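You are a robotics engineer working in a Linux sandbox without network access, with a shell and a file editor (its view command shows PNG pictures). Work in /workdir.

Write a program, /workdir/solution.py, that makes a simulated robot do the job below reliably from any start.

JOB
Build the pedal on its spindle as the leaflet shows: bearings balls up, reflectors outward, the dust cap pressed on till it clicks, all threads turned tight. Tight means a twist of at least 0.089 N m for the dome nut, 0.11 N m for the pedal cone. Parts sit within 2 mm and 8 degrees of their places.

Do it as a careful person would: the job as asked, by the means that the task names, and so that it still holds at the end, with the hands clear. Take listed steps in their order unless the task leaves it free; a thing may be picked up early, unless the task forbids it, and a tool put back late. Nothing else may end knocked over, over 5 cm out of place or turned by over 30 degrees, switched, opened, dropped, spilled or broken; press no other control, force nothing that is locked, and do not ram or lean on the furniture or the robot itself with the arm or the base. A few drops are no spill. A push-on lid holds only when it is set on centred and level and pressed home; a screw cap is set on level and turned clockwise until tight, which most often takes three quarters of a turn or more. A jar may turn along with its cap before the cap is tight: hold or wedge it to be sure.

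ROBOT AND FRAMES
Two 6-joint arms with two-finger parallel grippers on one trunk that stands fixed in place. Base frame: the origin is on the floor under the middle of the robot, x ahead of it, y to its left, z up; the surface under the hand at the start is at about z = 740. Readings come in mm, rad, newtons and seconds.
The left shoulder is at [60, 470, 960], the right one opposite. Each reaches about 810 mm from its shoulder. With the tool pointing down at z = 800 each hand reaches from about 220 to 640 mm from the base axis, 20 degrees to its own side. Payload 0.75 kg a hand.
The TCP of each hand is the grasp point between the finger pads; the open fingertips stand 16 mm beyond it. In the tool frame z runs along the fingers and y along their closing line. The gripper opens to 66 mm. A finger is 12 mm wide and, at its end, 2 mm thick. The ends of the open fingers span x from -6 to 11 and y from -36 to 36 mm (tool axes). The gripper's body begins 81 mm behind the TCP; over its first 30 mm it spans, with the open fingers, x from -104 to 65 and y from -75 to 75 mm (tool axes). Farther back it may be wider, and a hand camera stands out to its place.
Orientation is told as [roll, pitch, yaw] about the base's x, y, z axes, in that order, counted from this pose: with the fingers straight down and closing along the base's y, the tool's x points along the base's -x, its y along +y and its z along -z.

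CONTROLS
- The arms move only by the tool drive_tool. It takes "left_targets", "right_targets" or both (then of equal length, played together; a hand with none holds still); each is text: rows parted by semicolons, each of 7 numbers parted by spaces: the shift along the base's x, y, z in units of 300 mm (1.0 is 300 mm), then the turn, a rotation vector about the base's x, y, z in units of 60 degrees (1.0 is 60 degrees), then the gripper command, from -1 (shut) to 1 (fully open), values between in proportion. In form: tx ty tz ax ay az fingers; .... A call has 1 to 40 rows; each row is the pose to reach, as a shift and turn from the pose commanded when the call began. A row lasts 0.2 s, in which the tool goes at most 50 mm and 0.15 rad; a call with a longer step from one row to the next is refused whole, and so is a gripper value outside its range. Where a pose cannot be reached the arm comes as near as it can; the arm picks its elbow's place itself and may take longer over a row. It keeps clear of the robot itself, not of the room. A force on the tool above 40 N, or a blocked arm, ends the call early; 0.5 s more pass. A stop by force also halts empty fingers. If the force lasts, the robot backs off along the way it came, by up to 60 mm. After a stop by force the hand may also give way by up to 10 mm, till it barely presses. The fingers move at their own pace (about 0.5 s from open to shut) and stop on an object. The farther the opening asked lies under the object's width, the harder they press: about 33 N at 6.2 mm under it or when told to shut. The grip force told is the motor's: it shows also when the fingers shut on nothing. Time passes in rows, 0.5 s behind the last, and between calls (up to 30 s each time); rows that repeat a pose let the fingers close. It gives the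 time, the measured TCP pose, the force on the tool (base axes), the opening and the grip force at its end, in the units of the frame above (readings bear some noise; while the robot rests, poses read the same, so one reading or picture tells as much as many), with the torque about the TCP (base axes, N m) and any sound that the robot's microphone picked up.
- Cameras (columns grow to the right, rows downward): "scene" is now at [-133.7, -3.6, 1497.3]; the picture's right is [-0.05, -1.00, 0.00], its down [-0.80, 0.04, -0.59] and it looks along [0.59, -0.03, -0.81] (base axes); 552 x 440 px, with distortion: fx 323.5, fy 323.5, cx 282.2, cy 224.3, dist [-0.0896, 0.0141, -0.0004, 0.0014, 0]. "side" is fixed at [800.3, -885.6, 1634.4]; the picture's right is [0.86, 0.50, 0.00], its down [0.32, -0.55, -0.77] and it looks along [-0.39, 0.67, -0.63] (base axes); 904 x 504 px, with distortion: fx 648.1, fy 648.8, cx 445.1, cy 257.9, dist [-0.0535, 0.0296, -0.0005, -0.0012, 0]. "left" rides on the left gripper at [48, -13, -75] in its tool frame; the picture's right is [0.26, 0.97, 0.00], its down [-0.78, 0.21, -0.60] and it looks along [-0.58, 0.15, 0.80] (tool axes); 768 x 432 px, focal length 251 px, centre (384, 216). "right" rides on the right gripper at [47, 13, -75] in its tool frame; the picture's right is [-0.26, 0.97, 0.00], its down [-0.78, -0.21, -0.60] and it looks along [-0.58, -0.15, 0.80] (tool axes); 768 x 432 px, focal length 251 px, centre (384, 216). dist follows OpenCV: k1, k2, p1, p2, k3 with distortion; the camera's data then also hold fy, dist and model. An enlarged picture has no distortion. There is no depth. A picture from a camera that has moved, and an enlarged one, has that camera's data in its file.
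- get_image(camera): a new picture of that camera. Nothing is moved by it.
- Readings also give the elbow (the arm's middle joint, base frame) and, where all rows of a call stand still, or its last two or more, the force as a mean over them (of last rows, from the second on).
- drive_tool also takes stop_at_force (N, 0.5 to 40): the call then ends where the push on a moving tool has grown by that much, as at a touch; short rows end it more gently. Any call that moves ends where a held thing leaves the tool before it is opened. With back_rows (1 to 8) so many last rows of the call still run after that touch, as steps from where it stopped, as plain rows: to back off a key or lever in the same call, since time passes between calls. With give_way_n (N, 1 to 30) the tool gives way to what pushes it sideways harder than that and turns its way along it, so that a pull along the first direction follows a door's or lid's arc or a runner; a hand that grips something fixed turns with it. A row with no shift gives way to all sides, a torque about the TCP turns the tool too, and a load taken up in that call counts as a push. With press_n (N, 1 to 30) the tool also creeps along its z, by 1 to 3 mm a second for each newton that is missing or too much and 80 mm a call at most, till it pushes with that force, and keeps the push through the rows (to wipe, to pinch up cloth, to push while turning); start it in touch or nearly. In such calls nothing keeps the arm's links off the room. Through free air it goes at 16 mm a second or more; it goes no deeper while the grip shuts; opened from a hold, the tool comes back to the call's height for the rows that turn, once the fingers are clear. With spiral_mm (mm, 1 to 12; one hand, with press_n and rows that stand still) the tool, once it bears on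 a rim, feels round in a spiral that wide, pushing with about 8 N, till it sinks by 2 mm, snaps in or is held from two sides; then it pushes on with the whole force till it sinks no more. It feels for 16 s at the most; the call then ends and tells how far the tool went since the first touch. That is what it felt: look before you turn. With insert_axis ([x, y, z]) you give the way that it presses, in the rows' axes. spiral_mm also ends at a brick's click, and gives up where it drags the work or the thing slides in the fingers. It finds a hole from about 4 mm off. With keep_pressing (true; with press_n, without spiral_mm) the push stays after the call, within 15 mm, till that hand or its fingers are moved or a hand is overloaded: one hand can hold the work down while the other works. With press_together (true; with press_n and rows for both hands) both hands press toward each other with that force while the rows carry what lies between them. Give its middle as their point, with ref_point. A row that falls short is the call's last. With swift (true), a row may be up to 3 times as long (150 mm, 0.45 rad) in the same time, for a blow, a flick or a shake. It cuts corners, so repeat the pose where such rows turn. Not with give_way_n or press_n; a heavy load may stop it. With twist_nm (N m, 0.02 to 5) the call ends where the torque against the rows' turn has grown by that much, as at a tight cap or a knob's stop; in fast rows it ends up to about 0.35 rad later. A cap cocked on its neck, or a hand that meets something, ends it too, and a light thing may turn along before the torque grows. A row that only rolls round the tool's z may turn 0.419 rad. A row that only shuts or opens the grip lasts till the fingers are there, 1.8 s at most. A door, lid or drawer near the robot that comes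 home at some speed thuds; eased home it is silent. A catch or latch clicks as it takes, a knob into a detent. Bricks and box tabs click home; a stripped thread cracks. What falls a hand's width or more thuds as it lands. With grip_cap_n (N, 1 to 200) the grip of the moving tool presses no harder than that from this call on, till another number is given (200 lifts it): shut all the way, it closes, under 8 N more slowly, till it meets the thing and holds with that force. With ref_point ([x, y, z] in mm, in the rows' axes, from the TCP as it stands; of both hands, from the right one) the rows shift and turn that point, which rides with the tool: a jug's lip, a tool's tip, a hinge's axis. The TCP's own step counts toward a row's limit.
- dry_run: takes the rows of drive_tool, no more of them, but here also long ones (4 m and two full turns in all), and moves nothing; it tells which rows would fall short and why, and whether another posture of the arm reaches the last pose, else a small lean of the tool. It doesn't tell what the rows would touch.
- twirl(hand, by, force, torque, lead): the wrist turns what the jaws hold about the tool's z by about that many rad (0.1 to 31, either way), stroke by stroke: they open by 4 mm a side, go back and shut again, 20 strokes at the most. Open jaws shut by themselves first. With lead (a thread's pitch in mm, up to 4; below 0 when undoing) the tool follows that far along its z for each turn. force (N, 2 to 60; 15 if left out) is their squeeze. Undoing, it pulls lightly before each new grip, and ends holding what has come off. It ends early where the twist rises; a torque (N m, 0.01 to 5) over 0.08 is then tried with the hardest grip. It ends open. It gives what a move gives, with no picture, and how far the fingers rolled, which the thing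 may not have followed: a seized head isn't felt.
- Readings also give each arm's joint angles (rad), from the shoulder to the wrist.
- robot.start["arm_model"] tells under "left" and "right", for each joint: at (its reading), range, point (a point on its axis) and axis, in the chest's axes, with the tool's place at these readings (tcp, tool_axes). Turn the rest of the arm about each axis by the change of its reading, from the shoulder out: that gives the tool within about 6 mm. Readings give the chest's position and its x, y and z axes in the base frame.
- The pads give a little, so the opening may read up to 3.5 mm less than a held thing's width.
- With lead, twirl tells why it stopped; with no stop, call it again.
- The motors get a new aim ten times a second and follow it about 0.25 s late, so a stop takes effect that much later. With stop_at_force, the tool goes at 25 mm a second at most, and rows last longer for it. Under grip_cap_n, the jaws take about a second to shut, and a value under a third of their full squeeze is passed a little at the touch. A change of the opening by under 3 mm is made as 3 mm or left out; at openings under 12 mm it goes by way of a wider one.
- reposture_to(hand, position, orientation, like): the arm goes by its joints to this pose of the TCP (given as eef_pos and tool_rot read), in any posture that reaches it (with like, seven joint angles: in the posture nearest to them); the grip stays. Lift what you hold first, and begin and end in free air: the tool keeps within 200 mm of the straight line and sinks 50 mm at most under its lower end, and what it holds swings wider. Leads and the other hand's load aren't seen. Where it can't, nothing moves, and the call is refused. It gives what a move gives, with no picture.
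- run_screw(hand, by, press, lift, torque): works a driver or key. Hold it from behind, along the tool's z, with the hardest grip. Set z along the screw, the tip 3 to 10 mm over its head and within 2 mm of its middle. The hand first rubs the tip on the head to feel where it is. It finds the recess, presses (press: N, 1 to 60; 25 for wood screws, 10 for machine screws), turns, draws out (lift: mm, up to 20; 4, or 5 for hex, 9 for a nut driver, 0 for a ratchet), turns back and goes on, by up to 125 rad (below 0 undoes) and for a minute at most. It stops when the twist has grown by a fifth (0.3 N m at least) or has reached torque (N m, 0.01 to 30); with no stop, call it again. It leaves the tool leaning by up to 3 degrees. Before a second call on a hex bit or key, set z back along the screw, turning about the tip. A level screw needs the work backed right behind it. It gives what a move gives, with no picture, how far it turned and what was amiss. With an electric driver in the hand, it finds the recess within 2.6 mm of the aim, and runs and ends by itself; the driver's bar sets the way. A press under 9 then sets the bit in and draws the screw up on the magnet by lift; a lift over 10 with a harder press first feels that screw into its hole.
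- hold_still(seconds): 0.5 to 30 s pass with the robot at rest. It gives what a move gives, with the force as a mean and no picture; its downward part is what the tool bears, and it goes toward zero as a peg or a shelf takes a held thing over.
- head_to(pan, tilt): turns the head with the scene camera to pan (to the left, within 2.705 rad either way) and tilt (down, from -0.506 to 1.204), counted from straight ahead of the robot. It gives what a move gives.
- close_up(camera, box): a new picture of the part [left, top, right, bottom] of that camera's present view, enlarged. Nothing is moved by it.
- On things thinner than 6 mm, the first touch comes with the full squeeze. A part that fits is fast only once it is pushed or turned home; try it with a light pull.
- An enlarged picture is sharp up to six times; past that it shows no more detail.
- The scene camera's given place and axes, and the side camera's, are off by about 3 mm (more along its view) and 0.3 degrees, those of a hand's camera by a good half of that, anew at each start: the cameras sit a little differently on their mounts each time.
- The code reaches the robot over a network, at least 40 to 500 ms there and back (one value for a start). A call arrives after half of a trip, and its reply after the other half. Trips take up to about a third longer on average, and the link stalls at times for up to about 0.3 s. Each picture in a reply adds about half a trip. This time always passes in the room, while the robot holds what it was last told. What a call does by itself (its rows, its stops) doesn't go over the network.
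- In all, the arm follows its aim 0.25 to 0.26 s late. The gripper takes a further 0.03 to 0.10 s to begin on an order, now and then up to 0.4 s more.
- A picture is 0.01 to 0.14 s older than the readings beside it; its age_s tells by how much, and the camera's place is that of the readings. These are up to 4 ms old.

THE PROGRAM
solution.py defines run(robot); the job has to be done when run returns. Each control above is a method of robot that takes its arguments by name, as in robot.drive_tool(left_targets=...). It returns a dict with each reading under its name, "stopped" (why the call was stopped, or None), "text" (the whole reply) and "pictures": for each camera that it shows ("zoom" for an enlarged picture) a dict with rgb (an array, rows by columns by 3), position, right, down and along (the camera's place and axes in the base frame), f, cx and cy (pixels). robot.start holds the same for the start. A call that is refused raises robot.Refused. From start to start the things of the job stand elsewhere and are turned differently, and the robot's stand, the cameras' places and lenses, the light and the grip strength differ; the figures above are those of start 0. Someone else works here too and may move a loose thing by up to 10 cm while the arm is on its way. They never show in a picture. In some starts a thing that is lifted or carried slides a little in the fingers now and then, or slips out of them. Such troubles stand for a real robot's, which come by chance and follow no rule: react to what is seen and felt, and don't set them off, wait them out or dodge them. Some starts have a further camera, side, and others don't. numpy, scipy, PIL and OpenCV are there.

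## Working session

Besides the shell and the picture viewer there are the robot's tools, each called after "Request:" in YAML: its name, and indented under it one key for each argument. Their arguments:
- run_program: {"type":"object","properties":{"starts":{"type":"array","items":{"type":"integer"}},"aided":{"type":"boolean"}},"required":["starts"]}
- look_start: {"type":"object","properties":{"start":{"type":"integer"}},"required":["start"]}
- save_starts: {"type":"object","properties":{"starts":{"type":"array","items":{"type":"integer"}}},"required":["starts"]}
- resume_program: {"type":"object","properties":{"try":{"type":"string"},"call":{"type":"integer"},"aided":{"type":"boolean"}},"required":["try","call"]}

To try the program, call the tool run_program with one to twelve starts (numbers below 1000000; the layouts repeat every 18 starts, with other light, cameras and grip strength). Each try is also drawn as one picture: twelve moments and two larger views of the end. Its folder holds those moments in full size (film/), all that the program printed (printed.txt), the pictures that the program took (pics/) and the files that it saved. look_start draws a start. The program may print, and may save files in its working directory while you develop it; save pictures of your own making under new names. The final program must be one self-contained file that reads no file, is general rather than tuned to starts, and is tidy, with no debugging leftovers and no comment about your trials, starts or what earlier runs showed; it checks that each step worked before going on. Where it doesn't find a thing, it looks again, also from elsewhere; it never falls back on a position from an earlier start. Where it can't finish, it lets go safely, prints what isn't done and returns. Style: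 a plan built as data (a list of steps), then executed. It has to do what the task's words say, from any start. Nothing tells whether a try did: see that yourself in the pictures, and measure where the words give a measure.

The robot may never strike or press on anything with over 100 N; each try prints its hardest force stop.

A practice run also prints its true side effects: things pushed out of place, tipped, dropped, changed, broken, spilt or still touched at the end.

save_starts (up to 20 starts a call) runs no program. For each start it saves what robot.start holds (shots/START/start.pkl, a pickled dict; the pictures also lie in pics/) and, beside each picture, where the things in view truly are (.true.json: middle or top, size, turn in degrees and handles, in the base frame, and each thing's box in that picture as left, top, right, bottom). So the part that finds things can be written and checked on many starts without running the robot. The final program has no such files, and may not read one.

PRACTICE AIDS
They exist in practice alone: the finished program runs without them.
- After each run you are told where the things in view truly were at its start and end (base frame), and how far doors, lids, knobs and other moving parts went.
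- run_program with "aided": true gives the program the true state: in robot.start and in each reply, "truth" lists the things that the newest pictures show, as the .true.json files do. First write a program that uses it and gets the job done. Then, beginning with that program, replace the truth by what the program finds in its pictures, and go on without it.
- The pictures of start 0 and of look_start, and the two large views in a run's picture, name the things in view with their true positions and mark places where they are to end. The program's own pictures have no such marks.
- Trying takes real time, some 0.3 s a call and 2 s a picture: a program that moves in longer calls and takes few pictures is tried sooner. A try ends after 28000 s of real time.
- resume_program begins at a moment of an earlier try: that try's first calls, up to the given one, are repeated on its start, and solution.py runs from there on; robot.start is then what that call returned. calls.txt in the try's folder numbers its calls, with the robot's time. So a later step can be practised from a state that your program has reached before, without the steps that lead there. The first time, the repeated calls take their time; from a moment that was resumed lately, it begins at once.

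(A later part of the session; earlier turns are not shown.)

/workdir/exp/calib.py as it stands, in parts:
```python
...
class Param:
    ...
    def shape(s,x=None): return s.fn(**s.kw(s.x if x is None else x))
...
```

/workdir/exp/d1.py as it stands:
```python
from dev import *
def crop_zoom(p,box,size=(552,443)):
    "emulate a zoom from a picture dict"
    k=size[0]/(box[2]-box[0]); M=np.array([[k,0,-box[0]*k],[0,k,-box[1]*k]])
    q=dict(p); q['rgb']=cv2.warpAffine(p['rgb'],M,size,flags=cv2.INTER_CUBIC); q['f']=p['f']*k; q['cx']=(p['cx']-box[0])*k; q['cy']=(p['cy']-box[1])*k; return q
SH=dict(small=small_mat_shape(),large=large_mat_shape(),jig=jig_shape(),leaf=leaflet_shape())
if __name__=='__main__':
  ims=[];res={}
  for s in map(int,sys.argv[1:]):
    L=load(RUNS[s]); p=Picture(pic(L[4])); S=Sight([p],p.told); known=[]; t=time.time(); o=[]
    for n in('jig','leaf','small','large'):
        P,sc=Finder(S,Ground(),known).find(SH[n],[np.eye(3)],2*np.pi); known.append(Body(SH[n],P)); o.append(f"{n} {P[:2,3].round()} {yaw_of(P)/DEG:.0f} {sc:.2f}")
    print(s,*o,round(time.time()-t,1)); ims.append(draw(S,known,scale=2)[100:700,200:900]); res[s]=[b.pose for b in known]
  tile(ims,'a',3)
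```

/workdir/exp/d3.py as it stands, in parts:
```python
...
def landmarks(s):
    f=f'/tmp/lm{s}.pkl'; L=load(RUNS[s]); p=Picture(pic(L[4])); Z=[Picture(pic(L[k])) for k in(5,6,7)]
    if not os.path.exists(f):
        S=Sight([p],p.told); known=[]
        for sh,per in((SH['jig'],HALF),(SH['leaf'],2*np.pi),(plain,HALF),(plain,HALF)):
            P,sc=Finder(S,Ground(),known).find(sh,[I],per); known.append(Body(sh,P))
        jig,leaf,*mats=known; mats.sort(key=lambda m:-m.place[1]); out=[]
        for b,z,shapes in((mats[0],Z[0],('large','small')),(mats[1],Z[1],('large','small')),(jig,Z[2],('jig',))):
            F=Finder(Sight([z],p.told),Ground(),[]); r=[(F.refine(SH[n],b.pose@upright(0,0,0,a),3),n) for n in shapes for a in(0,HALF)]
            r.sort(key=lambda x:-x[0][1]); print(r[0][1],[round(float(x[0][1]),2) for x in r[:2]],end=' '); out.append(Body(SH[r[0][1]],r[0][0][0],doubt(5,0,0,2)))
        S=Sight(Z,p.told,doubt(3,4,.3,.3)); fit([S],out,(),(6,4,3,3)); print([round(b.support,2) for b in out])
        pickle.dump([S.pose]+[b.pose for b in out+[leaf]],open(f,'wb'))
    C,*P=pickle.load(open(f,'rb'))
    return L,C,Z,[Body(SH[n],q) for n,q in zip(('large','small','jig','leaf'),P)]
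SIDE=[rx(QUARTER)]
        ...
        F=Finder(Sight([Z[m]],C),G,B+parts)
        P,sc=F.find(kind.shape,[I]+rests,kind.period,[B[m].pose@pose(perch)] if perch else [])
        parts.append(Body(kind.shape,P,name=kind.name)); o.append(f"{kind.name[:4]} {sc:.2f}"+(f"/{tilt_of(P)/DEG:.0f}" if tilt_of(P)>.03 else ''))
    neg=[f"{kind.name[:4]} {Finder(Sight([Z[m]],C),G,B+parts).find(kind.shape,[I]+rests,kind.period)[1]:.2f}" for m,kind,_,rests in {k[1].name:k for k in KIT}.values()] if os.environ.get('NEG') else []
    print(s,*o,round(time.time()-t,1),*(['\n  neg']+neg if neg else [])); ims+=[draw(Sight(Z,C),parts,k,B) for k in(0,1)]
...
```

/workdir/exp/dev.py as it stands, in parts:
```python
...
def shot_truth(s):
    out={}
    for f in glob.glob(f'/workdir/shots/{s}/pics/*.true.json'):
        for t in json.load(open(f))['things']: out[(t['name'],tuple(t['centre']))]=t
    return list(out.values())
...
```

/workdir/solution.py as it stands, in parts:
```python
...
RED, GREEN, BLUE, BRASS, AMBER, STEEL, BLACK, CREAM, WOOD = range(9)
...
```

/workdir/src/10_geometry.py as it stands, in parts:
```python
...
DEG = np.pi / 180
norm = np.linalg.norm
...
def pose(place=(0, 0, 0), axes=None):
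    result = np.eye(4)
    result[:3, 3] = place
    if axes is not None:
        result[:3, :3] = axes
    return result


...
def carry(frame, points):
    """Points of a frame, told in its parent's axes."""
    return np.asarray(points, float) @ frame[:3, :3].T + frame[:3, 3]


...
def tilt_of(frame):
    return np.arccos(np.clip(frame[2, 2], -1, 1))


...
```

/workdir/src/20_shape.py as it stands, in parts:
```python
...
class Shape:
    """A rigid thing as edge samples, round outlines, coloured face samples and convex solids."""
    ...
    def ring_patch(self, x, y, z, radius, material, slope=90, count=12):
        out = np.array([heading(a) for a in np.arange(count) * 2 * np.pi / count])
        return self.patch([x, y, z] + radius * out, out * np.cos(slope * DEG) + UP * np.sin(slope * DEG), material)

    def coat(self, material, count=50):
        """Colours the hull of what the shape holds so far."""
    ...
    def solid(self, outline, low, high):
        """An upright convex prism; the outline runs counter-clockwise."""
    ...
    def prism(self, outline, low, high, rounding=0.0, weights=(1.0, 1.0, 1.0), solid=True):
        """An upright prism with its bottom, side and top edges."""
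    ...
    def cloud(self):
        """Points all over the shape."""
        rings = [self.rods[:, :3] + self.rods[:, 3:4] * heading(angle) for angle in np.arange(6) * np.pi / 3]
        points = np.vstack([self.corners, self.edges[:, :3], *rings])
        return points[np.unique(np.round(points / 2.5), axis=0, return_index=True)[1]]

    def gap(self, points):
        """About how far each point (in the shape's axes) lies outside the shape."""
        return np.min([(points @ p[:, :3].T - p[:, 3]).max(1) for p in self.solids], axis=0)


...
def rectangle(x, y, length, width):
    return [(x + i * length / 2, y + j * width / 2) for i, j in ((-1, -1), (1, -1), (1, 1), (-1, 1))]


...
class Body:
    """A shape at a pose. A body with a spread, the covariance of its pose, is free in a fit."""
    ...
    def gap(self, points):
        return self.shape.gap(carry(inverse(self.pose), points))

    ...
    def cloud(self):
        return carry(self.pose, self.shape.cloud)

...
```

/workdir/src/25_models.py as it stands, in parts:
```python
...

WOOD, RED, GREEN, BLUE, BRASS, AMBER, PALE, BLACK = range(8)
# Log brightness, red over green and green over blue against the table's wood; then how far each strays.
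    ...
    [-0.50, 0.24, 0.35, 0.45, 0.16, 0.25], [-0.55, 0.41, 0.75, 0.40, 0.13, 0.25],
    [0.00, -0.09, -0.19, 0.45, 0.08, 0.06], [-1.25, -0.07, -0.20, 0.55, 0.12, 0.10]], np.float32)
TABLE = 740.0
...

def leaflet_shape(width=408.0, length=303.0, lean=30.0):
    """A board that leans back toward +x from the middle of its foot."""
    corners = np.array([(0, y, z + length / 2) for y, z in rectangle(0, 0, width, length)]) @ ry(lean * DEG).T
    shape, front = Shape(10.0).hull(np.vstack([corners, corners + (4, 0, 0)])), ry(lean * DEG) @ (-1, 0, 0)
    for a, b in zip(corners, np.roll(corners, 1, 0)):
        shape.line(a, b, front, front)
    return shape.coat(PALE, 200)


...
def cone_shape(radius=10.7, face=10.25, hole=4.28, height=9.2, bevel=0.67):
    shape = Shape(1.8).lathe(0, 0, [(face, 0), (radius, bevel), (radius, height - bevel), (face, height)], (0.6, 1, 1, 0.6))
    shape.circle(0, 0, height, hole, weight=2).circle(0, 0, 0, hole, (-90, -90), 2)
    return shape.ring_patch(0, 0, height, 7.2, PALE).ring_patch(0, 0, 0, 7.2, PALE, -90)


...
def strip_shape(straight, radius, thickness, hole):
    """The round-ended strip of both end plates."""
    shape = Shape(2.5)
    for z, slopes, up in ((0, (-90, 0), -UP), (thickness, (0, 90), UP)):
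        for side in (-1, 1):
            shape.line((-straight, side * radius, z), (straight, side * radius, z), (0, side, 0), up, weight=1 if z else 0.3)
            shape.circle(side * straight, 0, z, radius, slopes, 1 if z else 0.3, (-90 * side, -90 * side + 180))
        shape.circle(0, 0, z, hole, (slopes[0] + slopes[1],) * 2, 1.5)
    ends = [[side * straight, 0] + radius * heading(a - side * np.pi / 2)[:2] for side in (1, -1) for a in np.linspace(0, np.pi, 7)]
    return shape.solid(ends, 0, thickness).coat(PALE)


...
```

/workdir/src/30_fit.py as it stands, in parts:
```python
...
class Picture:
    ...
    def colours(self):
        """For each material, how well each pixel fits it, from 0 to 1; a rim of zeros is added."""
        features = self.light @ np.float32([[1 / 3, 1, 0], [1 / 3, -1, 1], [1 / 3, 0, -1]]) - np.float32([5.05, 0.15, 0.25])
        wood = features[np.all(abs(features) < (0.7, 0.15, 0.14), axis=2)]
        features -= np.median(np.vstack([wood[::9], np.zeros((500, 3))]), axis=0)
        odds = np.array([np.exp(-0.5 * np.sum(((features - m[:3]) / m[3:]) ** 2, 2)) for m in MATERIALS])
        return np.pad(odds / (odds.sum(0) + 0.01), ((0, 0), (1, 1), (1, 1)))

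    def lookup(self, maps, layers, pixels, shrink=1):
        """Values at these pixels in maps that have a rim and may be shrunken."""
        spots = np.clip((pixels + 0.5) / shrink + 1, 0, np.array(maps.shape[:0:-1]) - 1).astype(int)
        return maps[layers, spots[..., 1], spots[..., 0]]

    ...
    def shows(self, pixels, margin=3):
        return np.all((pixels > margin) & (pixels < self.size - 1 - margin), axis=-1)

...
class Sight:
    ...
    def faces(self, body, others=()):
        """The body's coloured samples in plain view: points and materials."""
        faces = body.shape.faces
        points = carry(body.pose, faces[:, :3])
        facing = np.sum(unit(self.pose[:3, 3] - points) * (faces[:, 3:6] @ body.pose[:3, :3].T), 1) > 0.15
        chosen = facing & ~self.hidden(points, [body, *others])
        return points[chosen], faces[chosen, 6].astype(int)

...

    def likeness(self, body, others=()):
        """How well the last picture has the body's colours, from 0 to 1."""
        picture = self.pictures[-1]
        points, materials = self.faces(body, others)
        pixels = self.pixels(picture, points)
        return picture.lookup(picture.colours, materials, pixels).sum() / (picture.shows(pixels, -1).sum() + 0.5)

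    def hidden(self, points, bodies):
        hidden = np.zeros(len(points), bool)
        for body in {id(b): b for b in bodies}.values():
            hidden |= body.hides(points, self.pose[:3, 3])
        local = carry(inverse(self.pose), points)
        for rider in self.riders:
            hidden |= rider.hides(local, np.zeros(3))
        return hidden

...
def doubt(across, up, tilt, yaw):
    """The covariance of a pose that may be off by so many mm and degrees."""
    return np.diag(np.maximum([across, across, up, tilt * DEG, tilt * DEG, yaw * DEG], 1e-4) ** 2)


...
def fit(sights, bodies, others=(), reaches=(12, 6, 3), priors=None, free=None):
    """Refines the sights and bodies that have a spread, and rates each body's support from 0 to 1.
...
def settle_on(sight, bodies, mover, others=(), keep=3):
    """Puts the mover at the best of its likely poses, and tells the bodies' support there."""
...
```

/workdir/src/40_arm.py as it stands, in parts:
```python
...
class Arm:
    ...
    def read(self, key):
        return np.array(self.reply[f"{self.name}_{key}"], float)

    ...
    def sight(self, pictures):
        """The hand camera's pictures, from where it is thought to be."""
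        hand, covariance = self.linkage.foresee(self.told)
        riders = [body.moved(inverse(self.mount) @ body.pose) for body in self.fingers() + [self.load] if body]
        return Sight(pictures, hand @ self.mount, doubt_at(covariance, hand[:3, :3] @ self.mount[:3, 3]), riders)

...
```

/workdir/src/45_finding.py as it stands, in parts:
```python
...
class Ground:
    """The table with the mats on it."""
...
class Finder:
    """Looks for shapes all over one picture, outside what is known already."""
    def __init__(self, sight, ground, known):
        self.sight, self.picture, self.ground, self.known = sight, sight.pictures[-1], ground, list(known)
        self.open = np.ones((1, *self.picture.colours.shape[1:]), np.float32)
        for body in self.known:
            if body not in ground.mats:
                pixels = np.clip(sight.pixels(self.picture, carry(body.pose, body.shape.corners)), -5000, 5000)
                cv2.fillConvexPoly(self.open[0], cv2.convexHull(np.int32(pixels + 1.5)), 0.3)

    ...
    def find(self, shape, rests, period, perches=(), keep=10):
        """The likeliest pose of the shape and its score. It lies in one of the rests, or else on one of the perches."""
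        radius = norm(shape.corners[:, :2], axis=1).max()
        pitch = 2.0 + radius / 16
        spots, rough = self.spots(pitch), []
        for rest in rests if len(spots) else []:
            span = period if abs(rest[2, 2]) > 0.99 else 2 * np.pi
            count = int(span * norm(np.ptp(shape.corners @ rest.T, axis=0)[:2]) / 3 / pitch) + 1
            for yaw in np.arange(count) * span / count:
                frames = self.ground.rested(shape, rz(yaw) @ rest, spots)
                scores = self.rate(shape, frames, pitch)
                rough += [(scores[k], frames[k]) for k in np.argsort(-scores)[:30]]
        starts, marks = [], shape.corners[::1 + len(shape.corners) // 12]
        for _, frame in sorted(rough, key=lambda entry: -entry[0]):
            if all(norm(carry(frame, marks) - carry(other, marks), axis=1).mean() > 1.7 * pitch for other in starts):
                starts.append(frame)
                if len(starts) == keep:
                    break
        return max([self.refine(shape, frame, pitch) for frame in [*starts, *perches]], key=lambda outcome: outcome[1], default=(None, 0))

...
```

View /workdir/v/a.png

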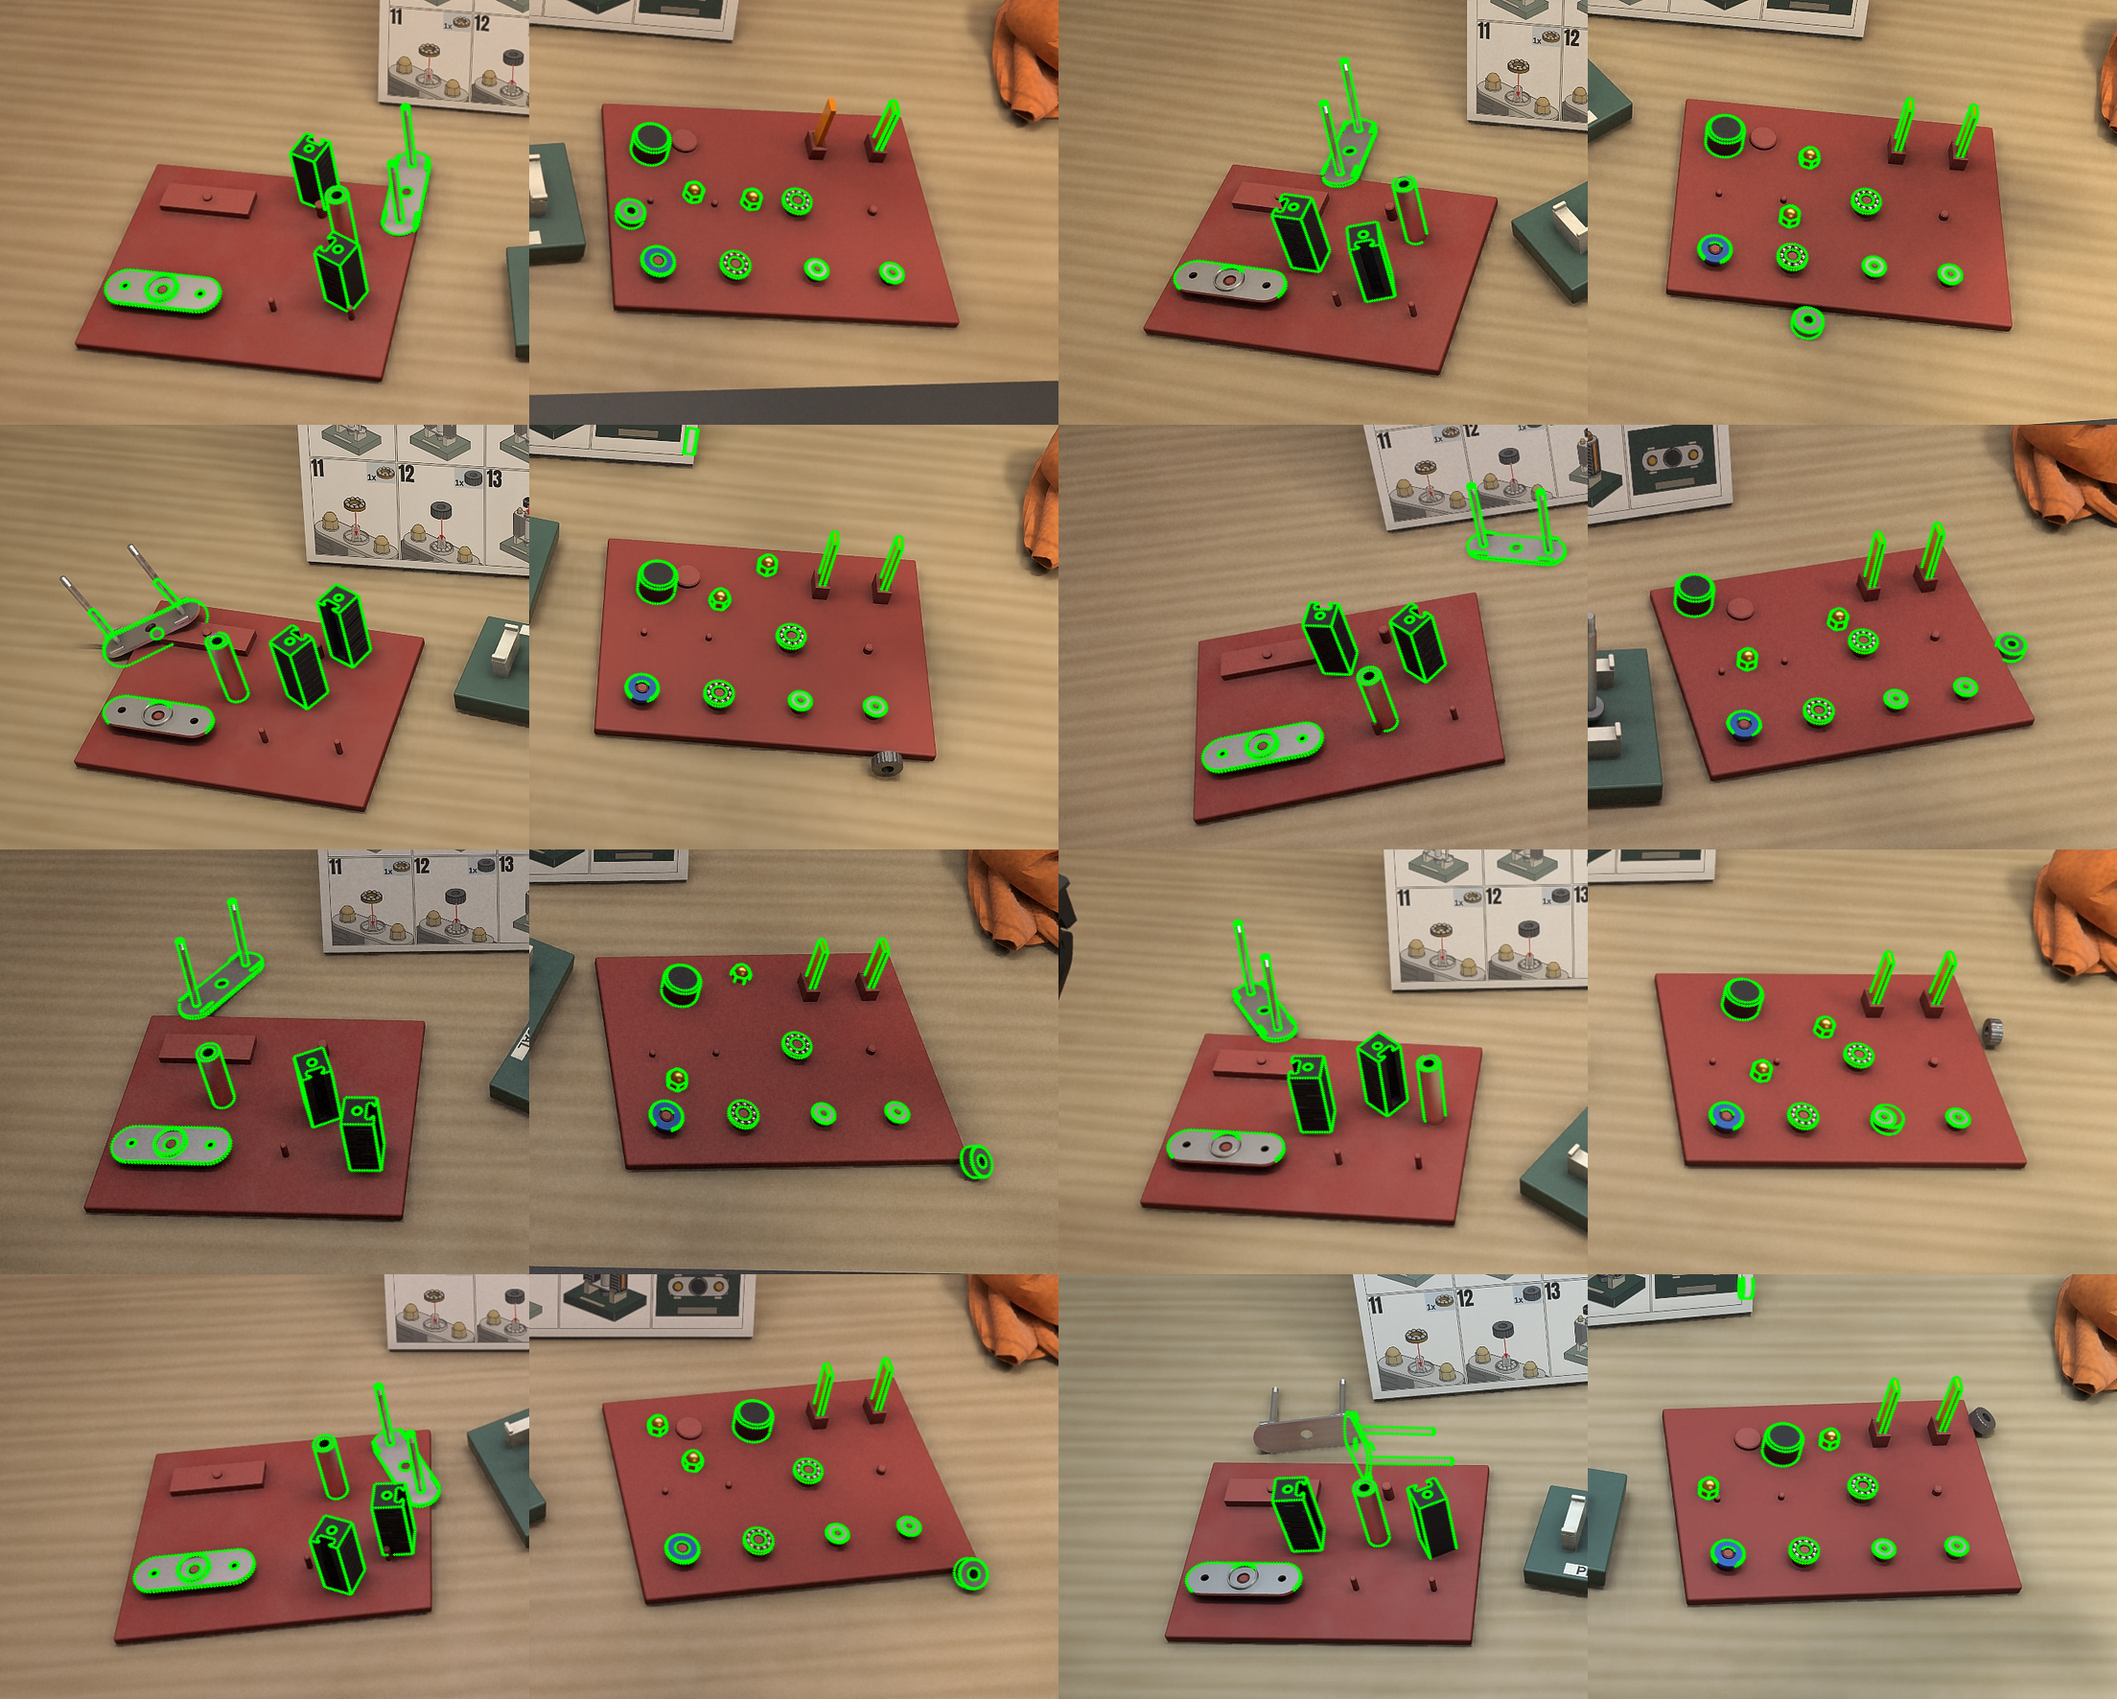

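```bash
cd /workdir && cat > exp/ed.py <<'E'
def sub(f,a,b,n=1):
    f='/workdir/'+f; s=open(f).read(); assert a in s,(f,a); open(f,'w').write(s.replace(a,b,n))
def between(f,a,b,new):
    f='/workdir/'+f; s=open(f).read(); i=s.index(a); j=s.index(b,i) if b else len(s); open(f,'w').write(s[:i]+new+s[j:])
E
cd exp && python - <<'E'
from ed import *
sub('src/25_models.py','PALE, BLACK = range(8)','PALE, BLACK, STEEL = range(9)')
sub('src/25_models.py','0.55, 0.12, 0.10]], np.float32)','0.55, 0.12, 0.10],\n    [-0.35, -0.03, -0.15, 0.50, 0.11, 0.07]], np.float32)')
sub('src/25_models.py','return shape.solid(ends, 0, thickness).coat(PALE)','return shape.solid(ends, 0, thickness).coat(STEEL)')
sub('src/25_models.py','return shape.ring_patch(0, 0, height, 7.2, PALE).ring_patch(0, 0, 0, 7.2, PALE, -90)','return shape.ring_patch(0, 0, height, 7.2, STEEL).ring_patch(0, 0, 0, 7.2, STEEL, -90).ring_patch(0, 0, height / 2, radius, STEEL, 0, 24)')
sub('src/30_fit.py','''        return np.pad(odds / (odds.sum(0) + 0.01), ((0, 0), (1, 1), (1, 1)))''','''        rivals = odds[WOOD] + odds[RED] + 0.02
        return np.pad([odd / (rivals + odd * (material > RED)) for material, odd in enumerate(odds)], ((0, 0), (1, 1), (1, 1)))''')
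between('src/30_fit.py','    def likeness(','    def hidden(','''    def likeness(self, body, others=(), weights=None):
        """How well the last picture has the body's colours, from 0 to 1; a map may weigh its pixels."""
        picture = self.pictures[-1]
        points, materials = self.faces(body, others)
        pixels = self.pixels(picture, points)
        fits = picture.lookup(picture.colours, materials, pixels) * (1 if weights is None else picture.lookup(weights, 0, pixels))
        return fits.sum() / (picture.shows(pixels, -1).sum() + 0.5)

''')
between('src/45_finding.py','        return max([self.refine(',None,'''        bodies = [self.refine(shape, frame, pitch) for frame in starts]
        bodies += [self.refine(shape, frame, pitch, askew=True) for frame in starts if self.ground.mats]
        bodies = [body for body in bodies if not self.clashes(body, self.ground.mats)] + [self.refine(shape, frame, 1.0) for frame in perches]
        others = [body for body in self.known if body not in self.ground.mats]
        return max([body for body in bodies if not self.clashes(body, others)], key=lambda body: body.support, default=Body(shape, None))

    def refine(self, shape, frame, pitch, askew=False):
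        swing = pitch / norm(np.ptp(carry(frame, shape.corners), axis=0)[:2]) * 2 / DEG
        body = Body(shape, frame, doubt(pitch, 3, 12, swing) if askew else doubt(pitch, 0.2, 0.2, swing))
        settle_on(self.sight, [body], body, self.known, keep=2)
        body.spread = fit([self.sight], [body], self.known, (3,), {body: frame})[body]
        body.support *= (0.3 + 0.7 * self.sight.likeness(body, self.known, self.open)) * (0.9 if askew else 1)
        return body

    @staticmethod
    def clashes(body, others):
        core = np.vstack([body.cloud, (body.cloud + body.cloud.mean(0)) / 2])
        return any(np.mean(other.gap(core) < -0.3) > 0.12 for other in others)


''')
sub('src/45_finding.py','"""The likeliest pose of the shape and its score. It lies in one of the rests, or else on one of the perches."""','"""The shape at its likeliest pose. It lies in one of the rests, or else on one of the perches."""')
sub('src/45_finding.py','cv2.convexHull(np.int32(pixels + 1.5)), 0.3)','cv2.convexHull(np.int32(pixels + 1.5)), 0.2)')
sub('exp/d3.py',"P,sc=Finder(S,Ground(),known).find(sh,[I],per); known.append(Body(sh,P))","known.append(Finder(S,Ground(),known).find(sh,[I],per))")
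sub('exp/d3.py',"r.sort(key=lambda x:-x[0][1]); print(r[0][1],[round(float(x[0][1]),2) for x in r[:2]],end=' '); out.append(Body(SH[r[0][1]],r[0][0][0],doubt(5,0,0,2)))","r.sort(key=lambda x:-x[0].support); print(r[0][1],[round(float(x[0].support),2) for x in r[:2]],end=' '); out.append(Body(SH[r[0][1]],r[0][0].pose,doubt(5,0,0,2)))")
sub('exp/d3.py',"; print([round(b.support,2) for b in out])","")
sub('exp/d3.py',"P,sc=F.find(kind.shape,[I]+rests,kind.period,[B[m].pose@pose(perch)] if perch else [])","b=F.find(kind.shape,[I]+rests,kind.period,[B[m].pose@pose(perch)] if perch else []); P,sc=b.pose,b.support")
sub('exp/d3.py',"kind.period)[1]:.2f}","kind.period).support:.2f}")
sub('exp/d3.py','''o.append(f"{kind.name[:4]} {sc:.2f}"+''','''o.append(f"{kind.name[:2]}{100*sc:.0f}"+('LOW' if perch and norm(P[:3,3]-carry(B[m].pose,perch))>3 else '')+''')
E
rm /tmp/lm*.pkl; export OPENBLAS_NUM_THREADS=1; python d3.py a 0 1 3 4 6 8 10 12 13 14 > /tmp/o1 2>&1 & NEG=1 python d3.py b 2 5 7 9 11 15 16 17 > /tmp/o2 2>&1; wait; cat /tmp/o1 /tmp/o2
```

```text
large [0.65, 0.38] small [0.71, 0.44] jig [0.71, 0.53] 0 re62 re65 se87 tr77 tr66 du68 ou80 be69 be63 do59 do59 wa86 wa86 st63 ba62 co62 27.3
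large [0.73, 0.42] small [0.72, 0.44] jig [0.69, 0.54] 1 re66 re67 se86 tr76 tr76 du70 ou78 be48 be46 do62 do57/7 wa86 wa85 st67/6 ba69 co82 24.9
large [0.61, 0.37] small [0.65, 0.38] jig [0.69, 0.5] 3 re66 re68 se85 tr74 tr72 du68 ou78 be52 be44 do63 do60 wa83 wa84 st60 ba88 co69 25.9
large [0.65, 0.47] small [0.66, 0.44] jig [0.67, 0.49] 4 re67 re67 se86 tr78 tr76 du71 ou79 be51 be45 do58/7 do58 wa86 wa86 st65/7 ba83 co67/43 27.6
large [0.62, 0.45] small [0.71, 0.44] jig [0.65, 0.49] 6 re65 re65 se86 tr80 tr78 du66 ou80 be65 be59 do59 do56 wa85 wa83 st60 ba73 co72/90 26.7
large [0.57, 0.38] small [0.71, 0.45] jig [0.66, 0.51] 8 re66 re69 se85 tr73 tr66 du71 ou79 be50 be47LOW do59 do59/8 wa86 wa85 st68/8 ba88 co73/90 27.8
large [0.64, 0.39] small [0.7, 0.43] jig [0.72, 0.54] 10 re65 re66 se87 tr76 tr76 du72 ou80 be61 be52 do63 do56 wa86 wa85 st62/9 ba68 co57 28.3
large [0.68, 0.47] small [0.7, 0.43] jig [0.66, 0.49] 12 re63 re64 se87 tr74 tr69 du69 ou79 be69 be57 do60 do59 wa85 wa85 st61 ba85 co81 28.9
large [0.66, 0.43] small [0.69, 0.44] jig [0.67, 0.47] 13 re65 re67 se86 tr69 tr64 du73 ou79 be58 be47 do62 do58 wa86 wa85 st64/8 ba70 co78 28.5
large [0.67, 0.39] small [0.69, 0.41] jig [0.64, 0.53] 14 re67 re68 se85 tr74 tr71 du73 ou76 be53 be49 do63 do54/3 wa85 wa84 st62/12 ba71 co77 27.6
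large [0.64, 0.38] small [0.73, 0.47] jig [0.66, 0.55] 2 re64 re66 se84 tr80 tr77 du67 ou76 be50 be41LOW/32 do60 do60 wa85 wa85 st61/18 ba76 co79/90 43.8 
  neg refl 0.56 seal 0.20 trea 0.00 dust 0.21 oute 0.33 bear 0.29 dome 0.43 wash 0.33 stud 0.21 barr 0.15 cone 0.50
large [0.66, 0.43] small [0.69, 0.44] jig [0.67, 0.49] 5 re66 re67 se85 tr75 tr75 du64 ou74 be56 be51 do61 do60 wa84 wa84 st65/8 ba78 co49/90 43.2 
  neg refl 0.30 seal 0.14 trea 0.00 dust 0.16 oute 0.62 bear 0.38 dome 0.34 wash 0.25 stud 0.26 barr 0.17 cone 0.19
large [0.73, 0.5] small [0.69, 0.42] jig [0.69, 0.5] 7 re69 re68 se85 tr74 tr70 du70 ou76 be51 be44 do59 do58 wa85 wa83 st62/99 ba86 co72/97 46.4 
  neg refl 0.42 seal 0.13 trea 0.00 dust 0.30 oute 0.41 bear 0.44 dome 0.35 wash 0.46 stud 0.24 barr 0.18 cone 0.60
large [0.59, 0.37] small [0.64, 0.43] jig [0.7, 0.57] 9 re72 re70 se85 tr78 tr76 du60 ou76 be47 be43LOW/15 do61 do59 wa85 wa85 st63/12 ba74 co63/49 43.2 
  neg refl 0.43 seal 0.15 trea 0.17 dust 0.17 oute 0.51 bear 0.41 dome 0.37 wash 0.31 stud 0.32 barr 0.23 cone 0.42
large [0.7, 0.43] small [0.71, 0.42] jig [0.68, 0.51] 11 re66 re67 se85 tr75 tr70 du71 ou78 be64 be47 do60 do56 wa86 wa86 st66 ba69 co74/90 49.1 
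  neg refl 0.55 seal 0.19 trea 0.00 dust 0.37 oute 0.45 bear 0.38 dome 0.34 wash 0.47 stud 0.35 barr 0.46 cone 0.62
large [0.57, 0.33] small [0.61, 0.43] jig [0.66, 0.49] 15 re66 re64 se87 tr77 tr68 du69 ou78 be63 be54 do59 do58 wa86 wa86 st44/90 ba86 co64 47.0 
  neg refl 0.49 seal 0.00 trea 0.21 dust 0.13 oute 0.26 bear 0.32 dome 0.40 wash 0.11 stud 0.36 barr 0.50 cone 0.22
large [0.65, 0.37] small [0.58, 0.4] jig [0.66, 0.48] 16 re67 re66 se87 tr74 tr71 du70 ou82 be57 be52 do61 do59 wa86 wa86 st64 ba80 co65 47.5 
  neg refl 0.43 seal 0.00 trea 0.23 dust 0.22 oute 0.29 bear 0.32 dome 0.33 wash 0.16 stud 0.40 barr 0.18 cone 0.46
large [0.7, 0.46] small [0.66, 0.42] jig [0.74, 0.54] Traceback (most recent call last):
  File "/workdir/exp/d3.py", line 28, in <module>
    parts.append(Body(kind.shape,P,name=kind.name)); o.append(f"{kind.name[:2]}{100*sc:.0f}"+('LOW' if perch and norm(P[:3,3]-carry(B[m].pose,perch))>3 else '')+(f"/{tilt_of(P)/DEG:.0f}" if tilt_of(P)>.03 else ''))
                                                                                                                                                                                              ~~~~~~~^^^
  File "/workdir/src/10_geometry.py", line 96, in tilt_of
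    return np.arccos(np.clip(frame[2, 2], -1, 1))
                             ~~~~~^^^^^^
TypeError: 'NoneType' object is not subscriptable
```

View /workdir/v/b.png

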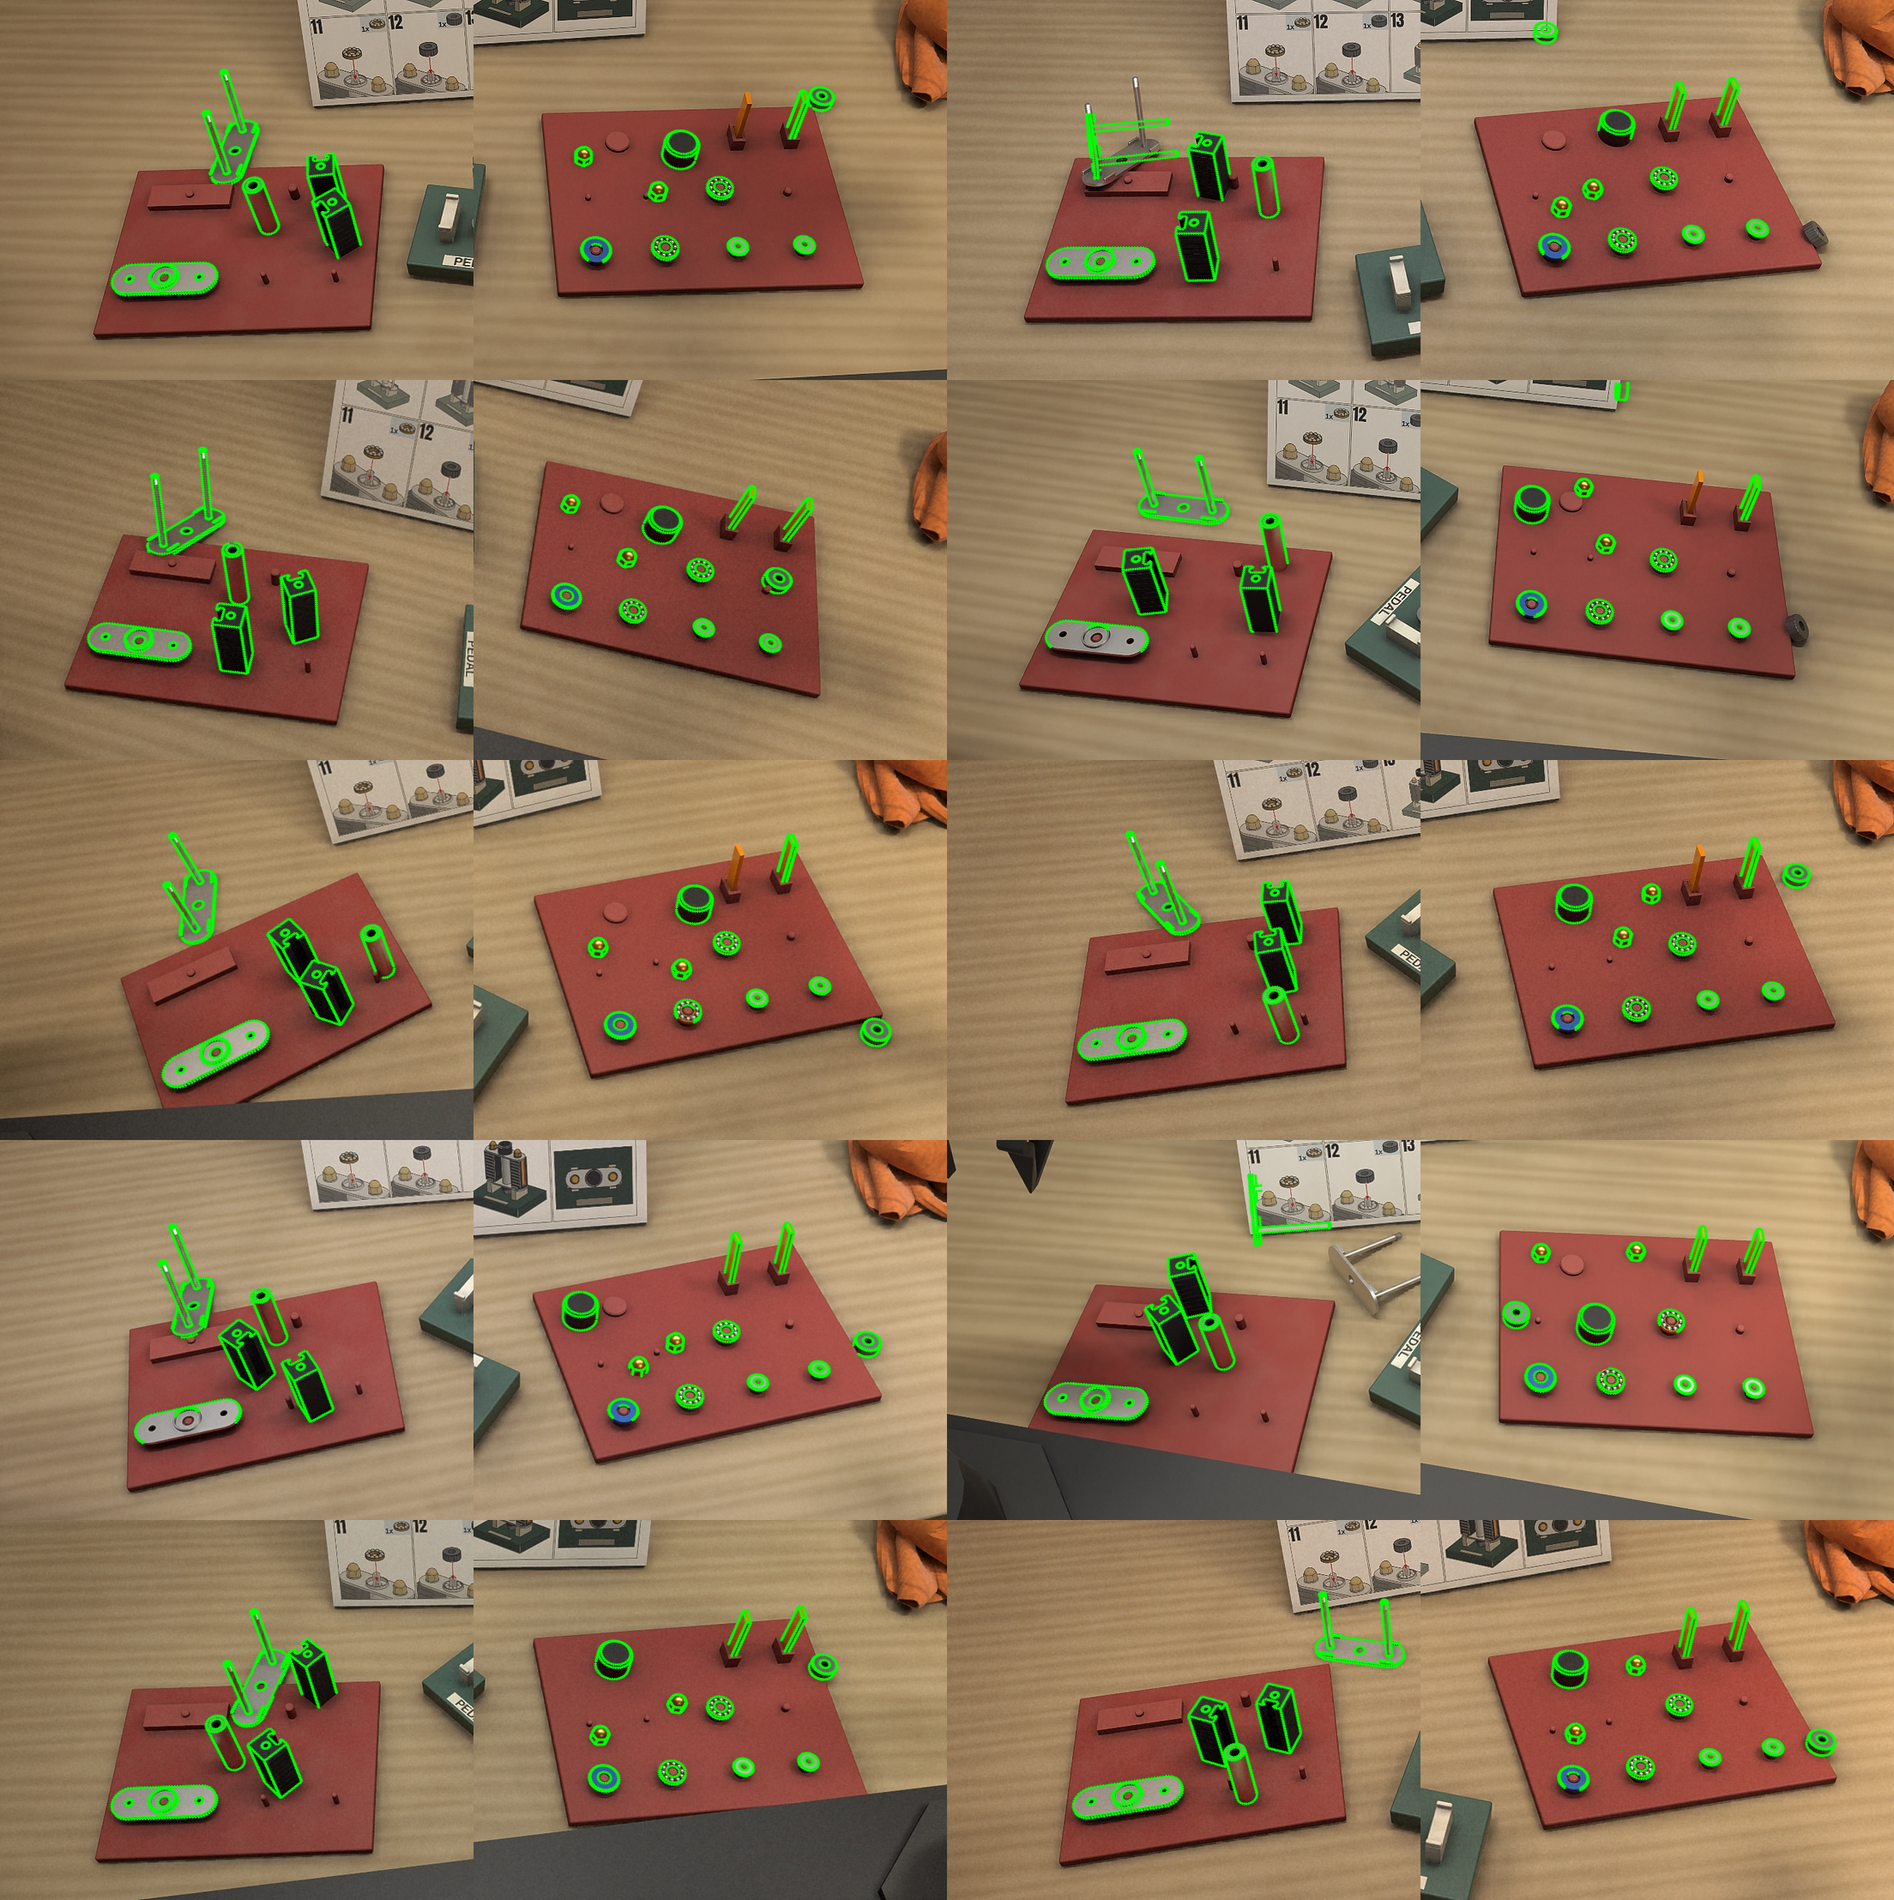

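```bash
cd /workdir/exp && python - <<'E'
from ed import *
sub('src/25_models.py','def leaflet_shape(','''def platform_shape():
    """The front of the robot's own platform."""
    return Shape(12.0).prism(rectangle(83, 0, 200, 1300), 780, 834)


def leaflet_shape(''')
sub('src/45_finding.py','''        body.support *= (0.3 + 0.7 * self.sight.likeness(body, self.known, self.open)) * (0.9 if askew else 1)
''','''        in_view = self.picture.shows(self.sight.pixels(self.picture, body.cloud)) & ~self.sight.hidden(body.cloud, self.known)
        body.support *= min(1, 0.3 + in_view.mean()) * (0.3 + 0.7 * self.sight.likeness(body, self.known, self.open)) * (0.9 if askew else 1)
''')
between('src/45_finding.py','        bodies = [body for body in bodies if not self.clashes(body, self.ground.mats)]','    def refine(','''        perched = [self.refine(shape, frame, 1.0) for frame in perches]
        others = [body for body in self.known if body not in self.ground.mats]
        bodies = [body for body in bodies if not self.clashes(body, self.known)] + [body for body in perched if not self.clashes(body, others)]
        return max(bodies, key=lambda body: body.support + 0.12 * (body in perched), default=Body(shape, pose()))

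''')
sub('exp/d3.py',"zip(('large','small','jig','leaf'),P)]","zip(('large','small','jig','leaf'),P)]+[Body(platform_shape(),pose())]")
sub('exp/d3.py',"if tilt_of(P)>.03 else ''))","""if tilt_of(P)>.03 else ''))
        c=carry(P,(0,0,kind.height/2)); T=min([t for t in shot_truth(s) if kind.name.split()[-1] in t['name'] and kind.name[:4] in t['name']],key=lambda t:norm(c-t['centre']),default=None)
        if T and not perch and (norm(c-T['centre'])>9 or abs(tilt_of(P)/DEG-T.get('tilt',0))>8): o[-1]+=f"(BAD {norm(c-T['centre']):.0f} t{T.get('tilt')})" """)
E
export OPENBLAS_NUM_THREADS=1; python d3.py a 0 1 3 4 6 8 10 12 13 14 16 > /tmp/o1 2>&1 & NEG=1 python d3.py b 2 5 7 9 11 15 17 > /tmp/o2 2>&1; wait; cat /tmp/o1 /tmp/o2
```

```text
0 re62 re65 se87 tr77 tr66 du68 ou80 be69 be63 do59 do59 wa86 wa86 st63 ba62 co62 31.4
1 re66 re67 se86 tr76(BAD 10 t0) tr76(BAD 10 t0) du70 ou78 be48 be46 do62 do57/7 wa86 wa85 st67/6(BAD 10 t6) ba69(BAD 9 t0) co82 27.5
3 re66 re68 se85 tr74 tr72 du68 ou78 be52 be44 do63 do60 wa83 wa84 st60 ba88 co69 27.8
4 re67 re67 se86 tr78 tr76 du71 ou79 be51 be45 do58/7 do58 wa86 wa86 st65/7 ba83 co67/43 29.4
6 re65 re65 se86 tr80(BAD 10 t0) tr78 du66 ou80 be65 be59 do59 do56 wa85 wa83 st60 ba73 co72/90(BAD 332 t35) 31.7
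8 re66 re69 se85 tr73 tr64 du71 ou79 be50 be47 do59 do59/8 wa86 wa85 st68/8 ba88 co75 29.7
10 re65 re66 se87 tr76(BAD 11 t0) tr76(BAD 12 t0) du72 ou80 be61 be52 do63(BAD 12 t0) do56(BAD 13 t0) wa86 wa85 st62/9(BAD 14 t12) ba68(BAD 13 t0) co57(BAD 12 t0) 29.4
12 re63 re64 se87 tr74 tr69 du69 ou79 be69 be57 do60 do59 wa85 wa85 st61 ba85 co81 30.4
13 re65 re67 se86 tr69(BAD 9 t0) tr64 du73 ou79 be58 be47 do62(BAD 9 t0) do58(BAD 9 t0) wa86 wa85 st64/8(BAD 10 t7) ba70(BAD 9 t0) co78(BAD 10 t180) 30.1
14 re67 re68 se85 tr74 tr71 du73 ou76 be53 be49 do63 do54/3 wa85 wa84 st62/12 ba71 co77 29.8
16 re67 re66 se87 tr74 tr71 du70 ou82 be57 be52 do61 do59 wa86 wa86 st64 ba80 co65 32.8
2 re64 re66 se84 tr80(BAD 10 t0) tr77(BAD 12 t0) du67 ou76 be50 be40 do60(BAD 11 t0) do60(BAD 12 t0) wa85 wa85 st61/18(BAD 15 t18) ba76(BAD 11 t0) co79/90(BAD 357 t90) 45.6 
  neg refl 0.56 seal 0.19 trea 0.00 dust 0.28 oute 0.23 bear 0.41 dome 0.43 wash 0.33 stud 0.20 barr 0.15 cone 0.57
5 re66 re67 se85 tr75 tr75 du64 ou74 be56 be51 do61 do60 wa84 wa84 st65/8 ba78 co49/90 43.5 
  neg refl 0.30 seal 0.14 trea 0.00 dust 0.16 oute 0.62 bear 0.38 dome 0.34 wash 0.22 stud 0.22 barr 0.17 cone 0.19
7 re69 re68 se85 tr74 tr70 du70 ou76 be51 be44 do59 do58 wa85 wa83 st62/99 ba86 co72/97(BAD 234 t30) 50.1 
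  neg refl 0.42 seal 0.13 trea 0.00 dust 0.30 oute 0.24 bear 0.44 dome 0.35 wash 0.46 stud 0.18 barr 0.17 cone 0.60
9 re72 re70 se85 tr78 tr76 du60 ou76 be47 be40 do61 do59 wa85 wa85 st63/12 ba74 co63/49 46.5 
  neg refl 0.43 seal 0.15 trea 0.17 dust 0.17 oute 0.51 bear 0.43 dome 0.37 wash 0.31 stud 0.32 barr 0.23 cone 0.42
11 re66 re67 se85 tr75 tr70 du71 ou78 be64 be47 do60 do56 wa86 wa86 st66 ba69 co69/90(BAD 295 t42) 51.3 
  neg refl 0.53 seal 0.19 trea 0.00 dust 0.37 oute 0.31 bear 0.38 dome 0.34 wash 0.47 stud 0.35 barr 0.46 cone 0.62
15 re66 re64 se87 tr77 tr68 du69 ou78 be63 be54 do59 do58 wa86 wa86 st44/90(BAD 137 t100) ba86 co64 48.3 
  neg refl 0.49 seal 0.00 trea 0.29 dust 0.18 oute 0.42 bear 0.32 dome 0.40 wash 0.17 stud 0.33 barr 0.50 cone 0.22
17 re65 re68 se85 tr79 tr70 du66 ou78 be44 be39 do59 do55 wa85 wa83 st62 ba58 co65 46.8 
  neg refl 0.30 seal 0.15 trea 0.00 dust 0.18 oute 0.33 bear 0.39 dome 0.39 wash 0.21 stud 0.22 barr 0.26 cone 0.00
```

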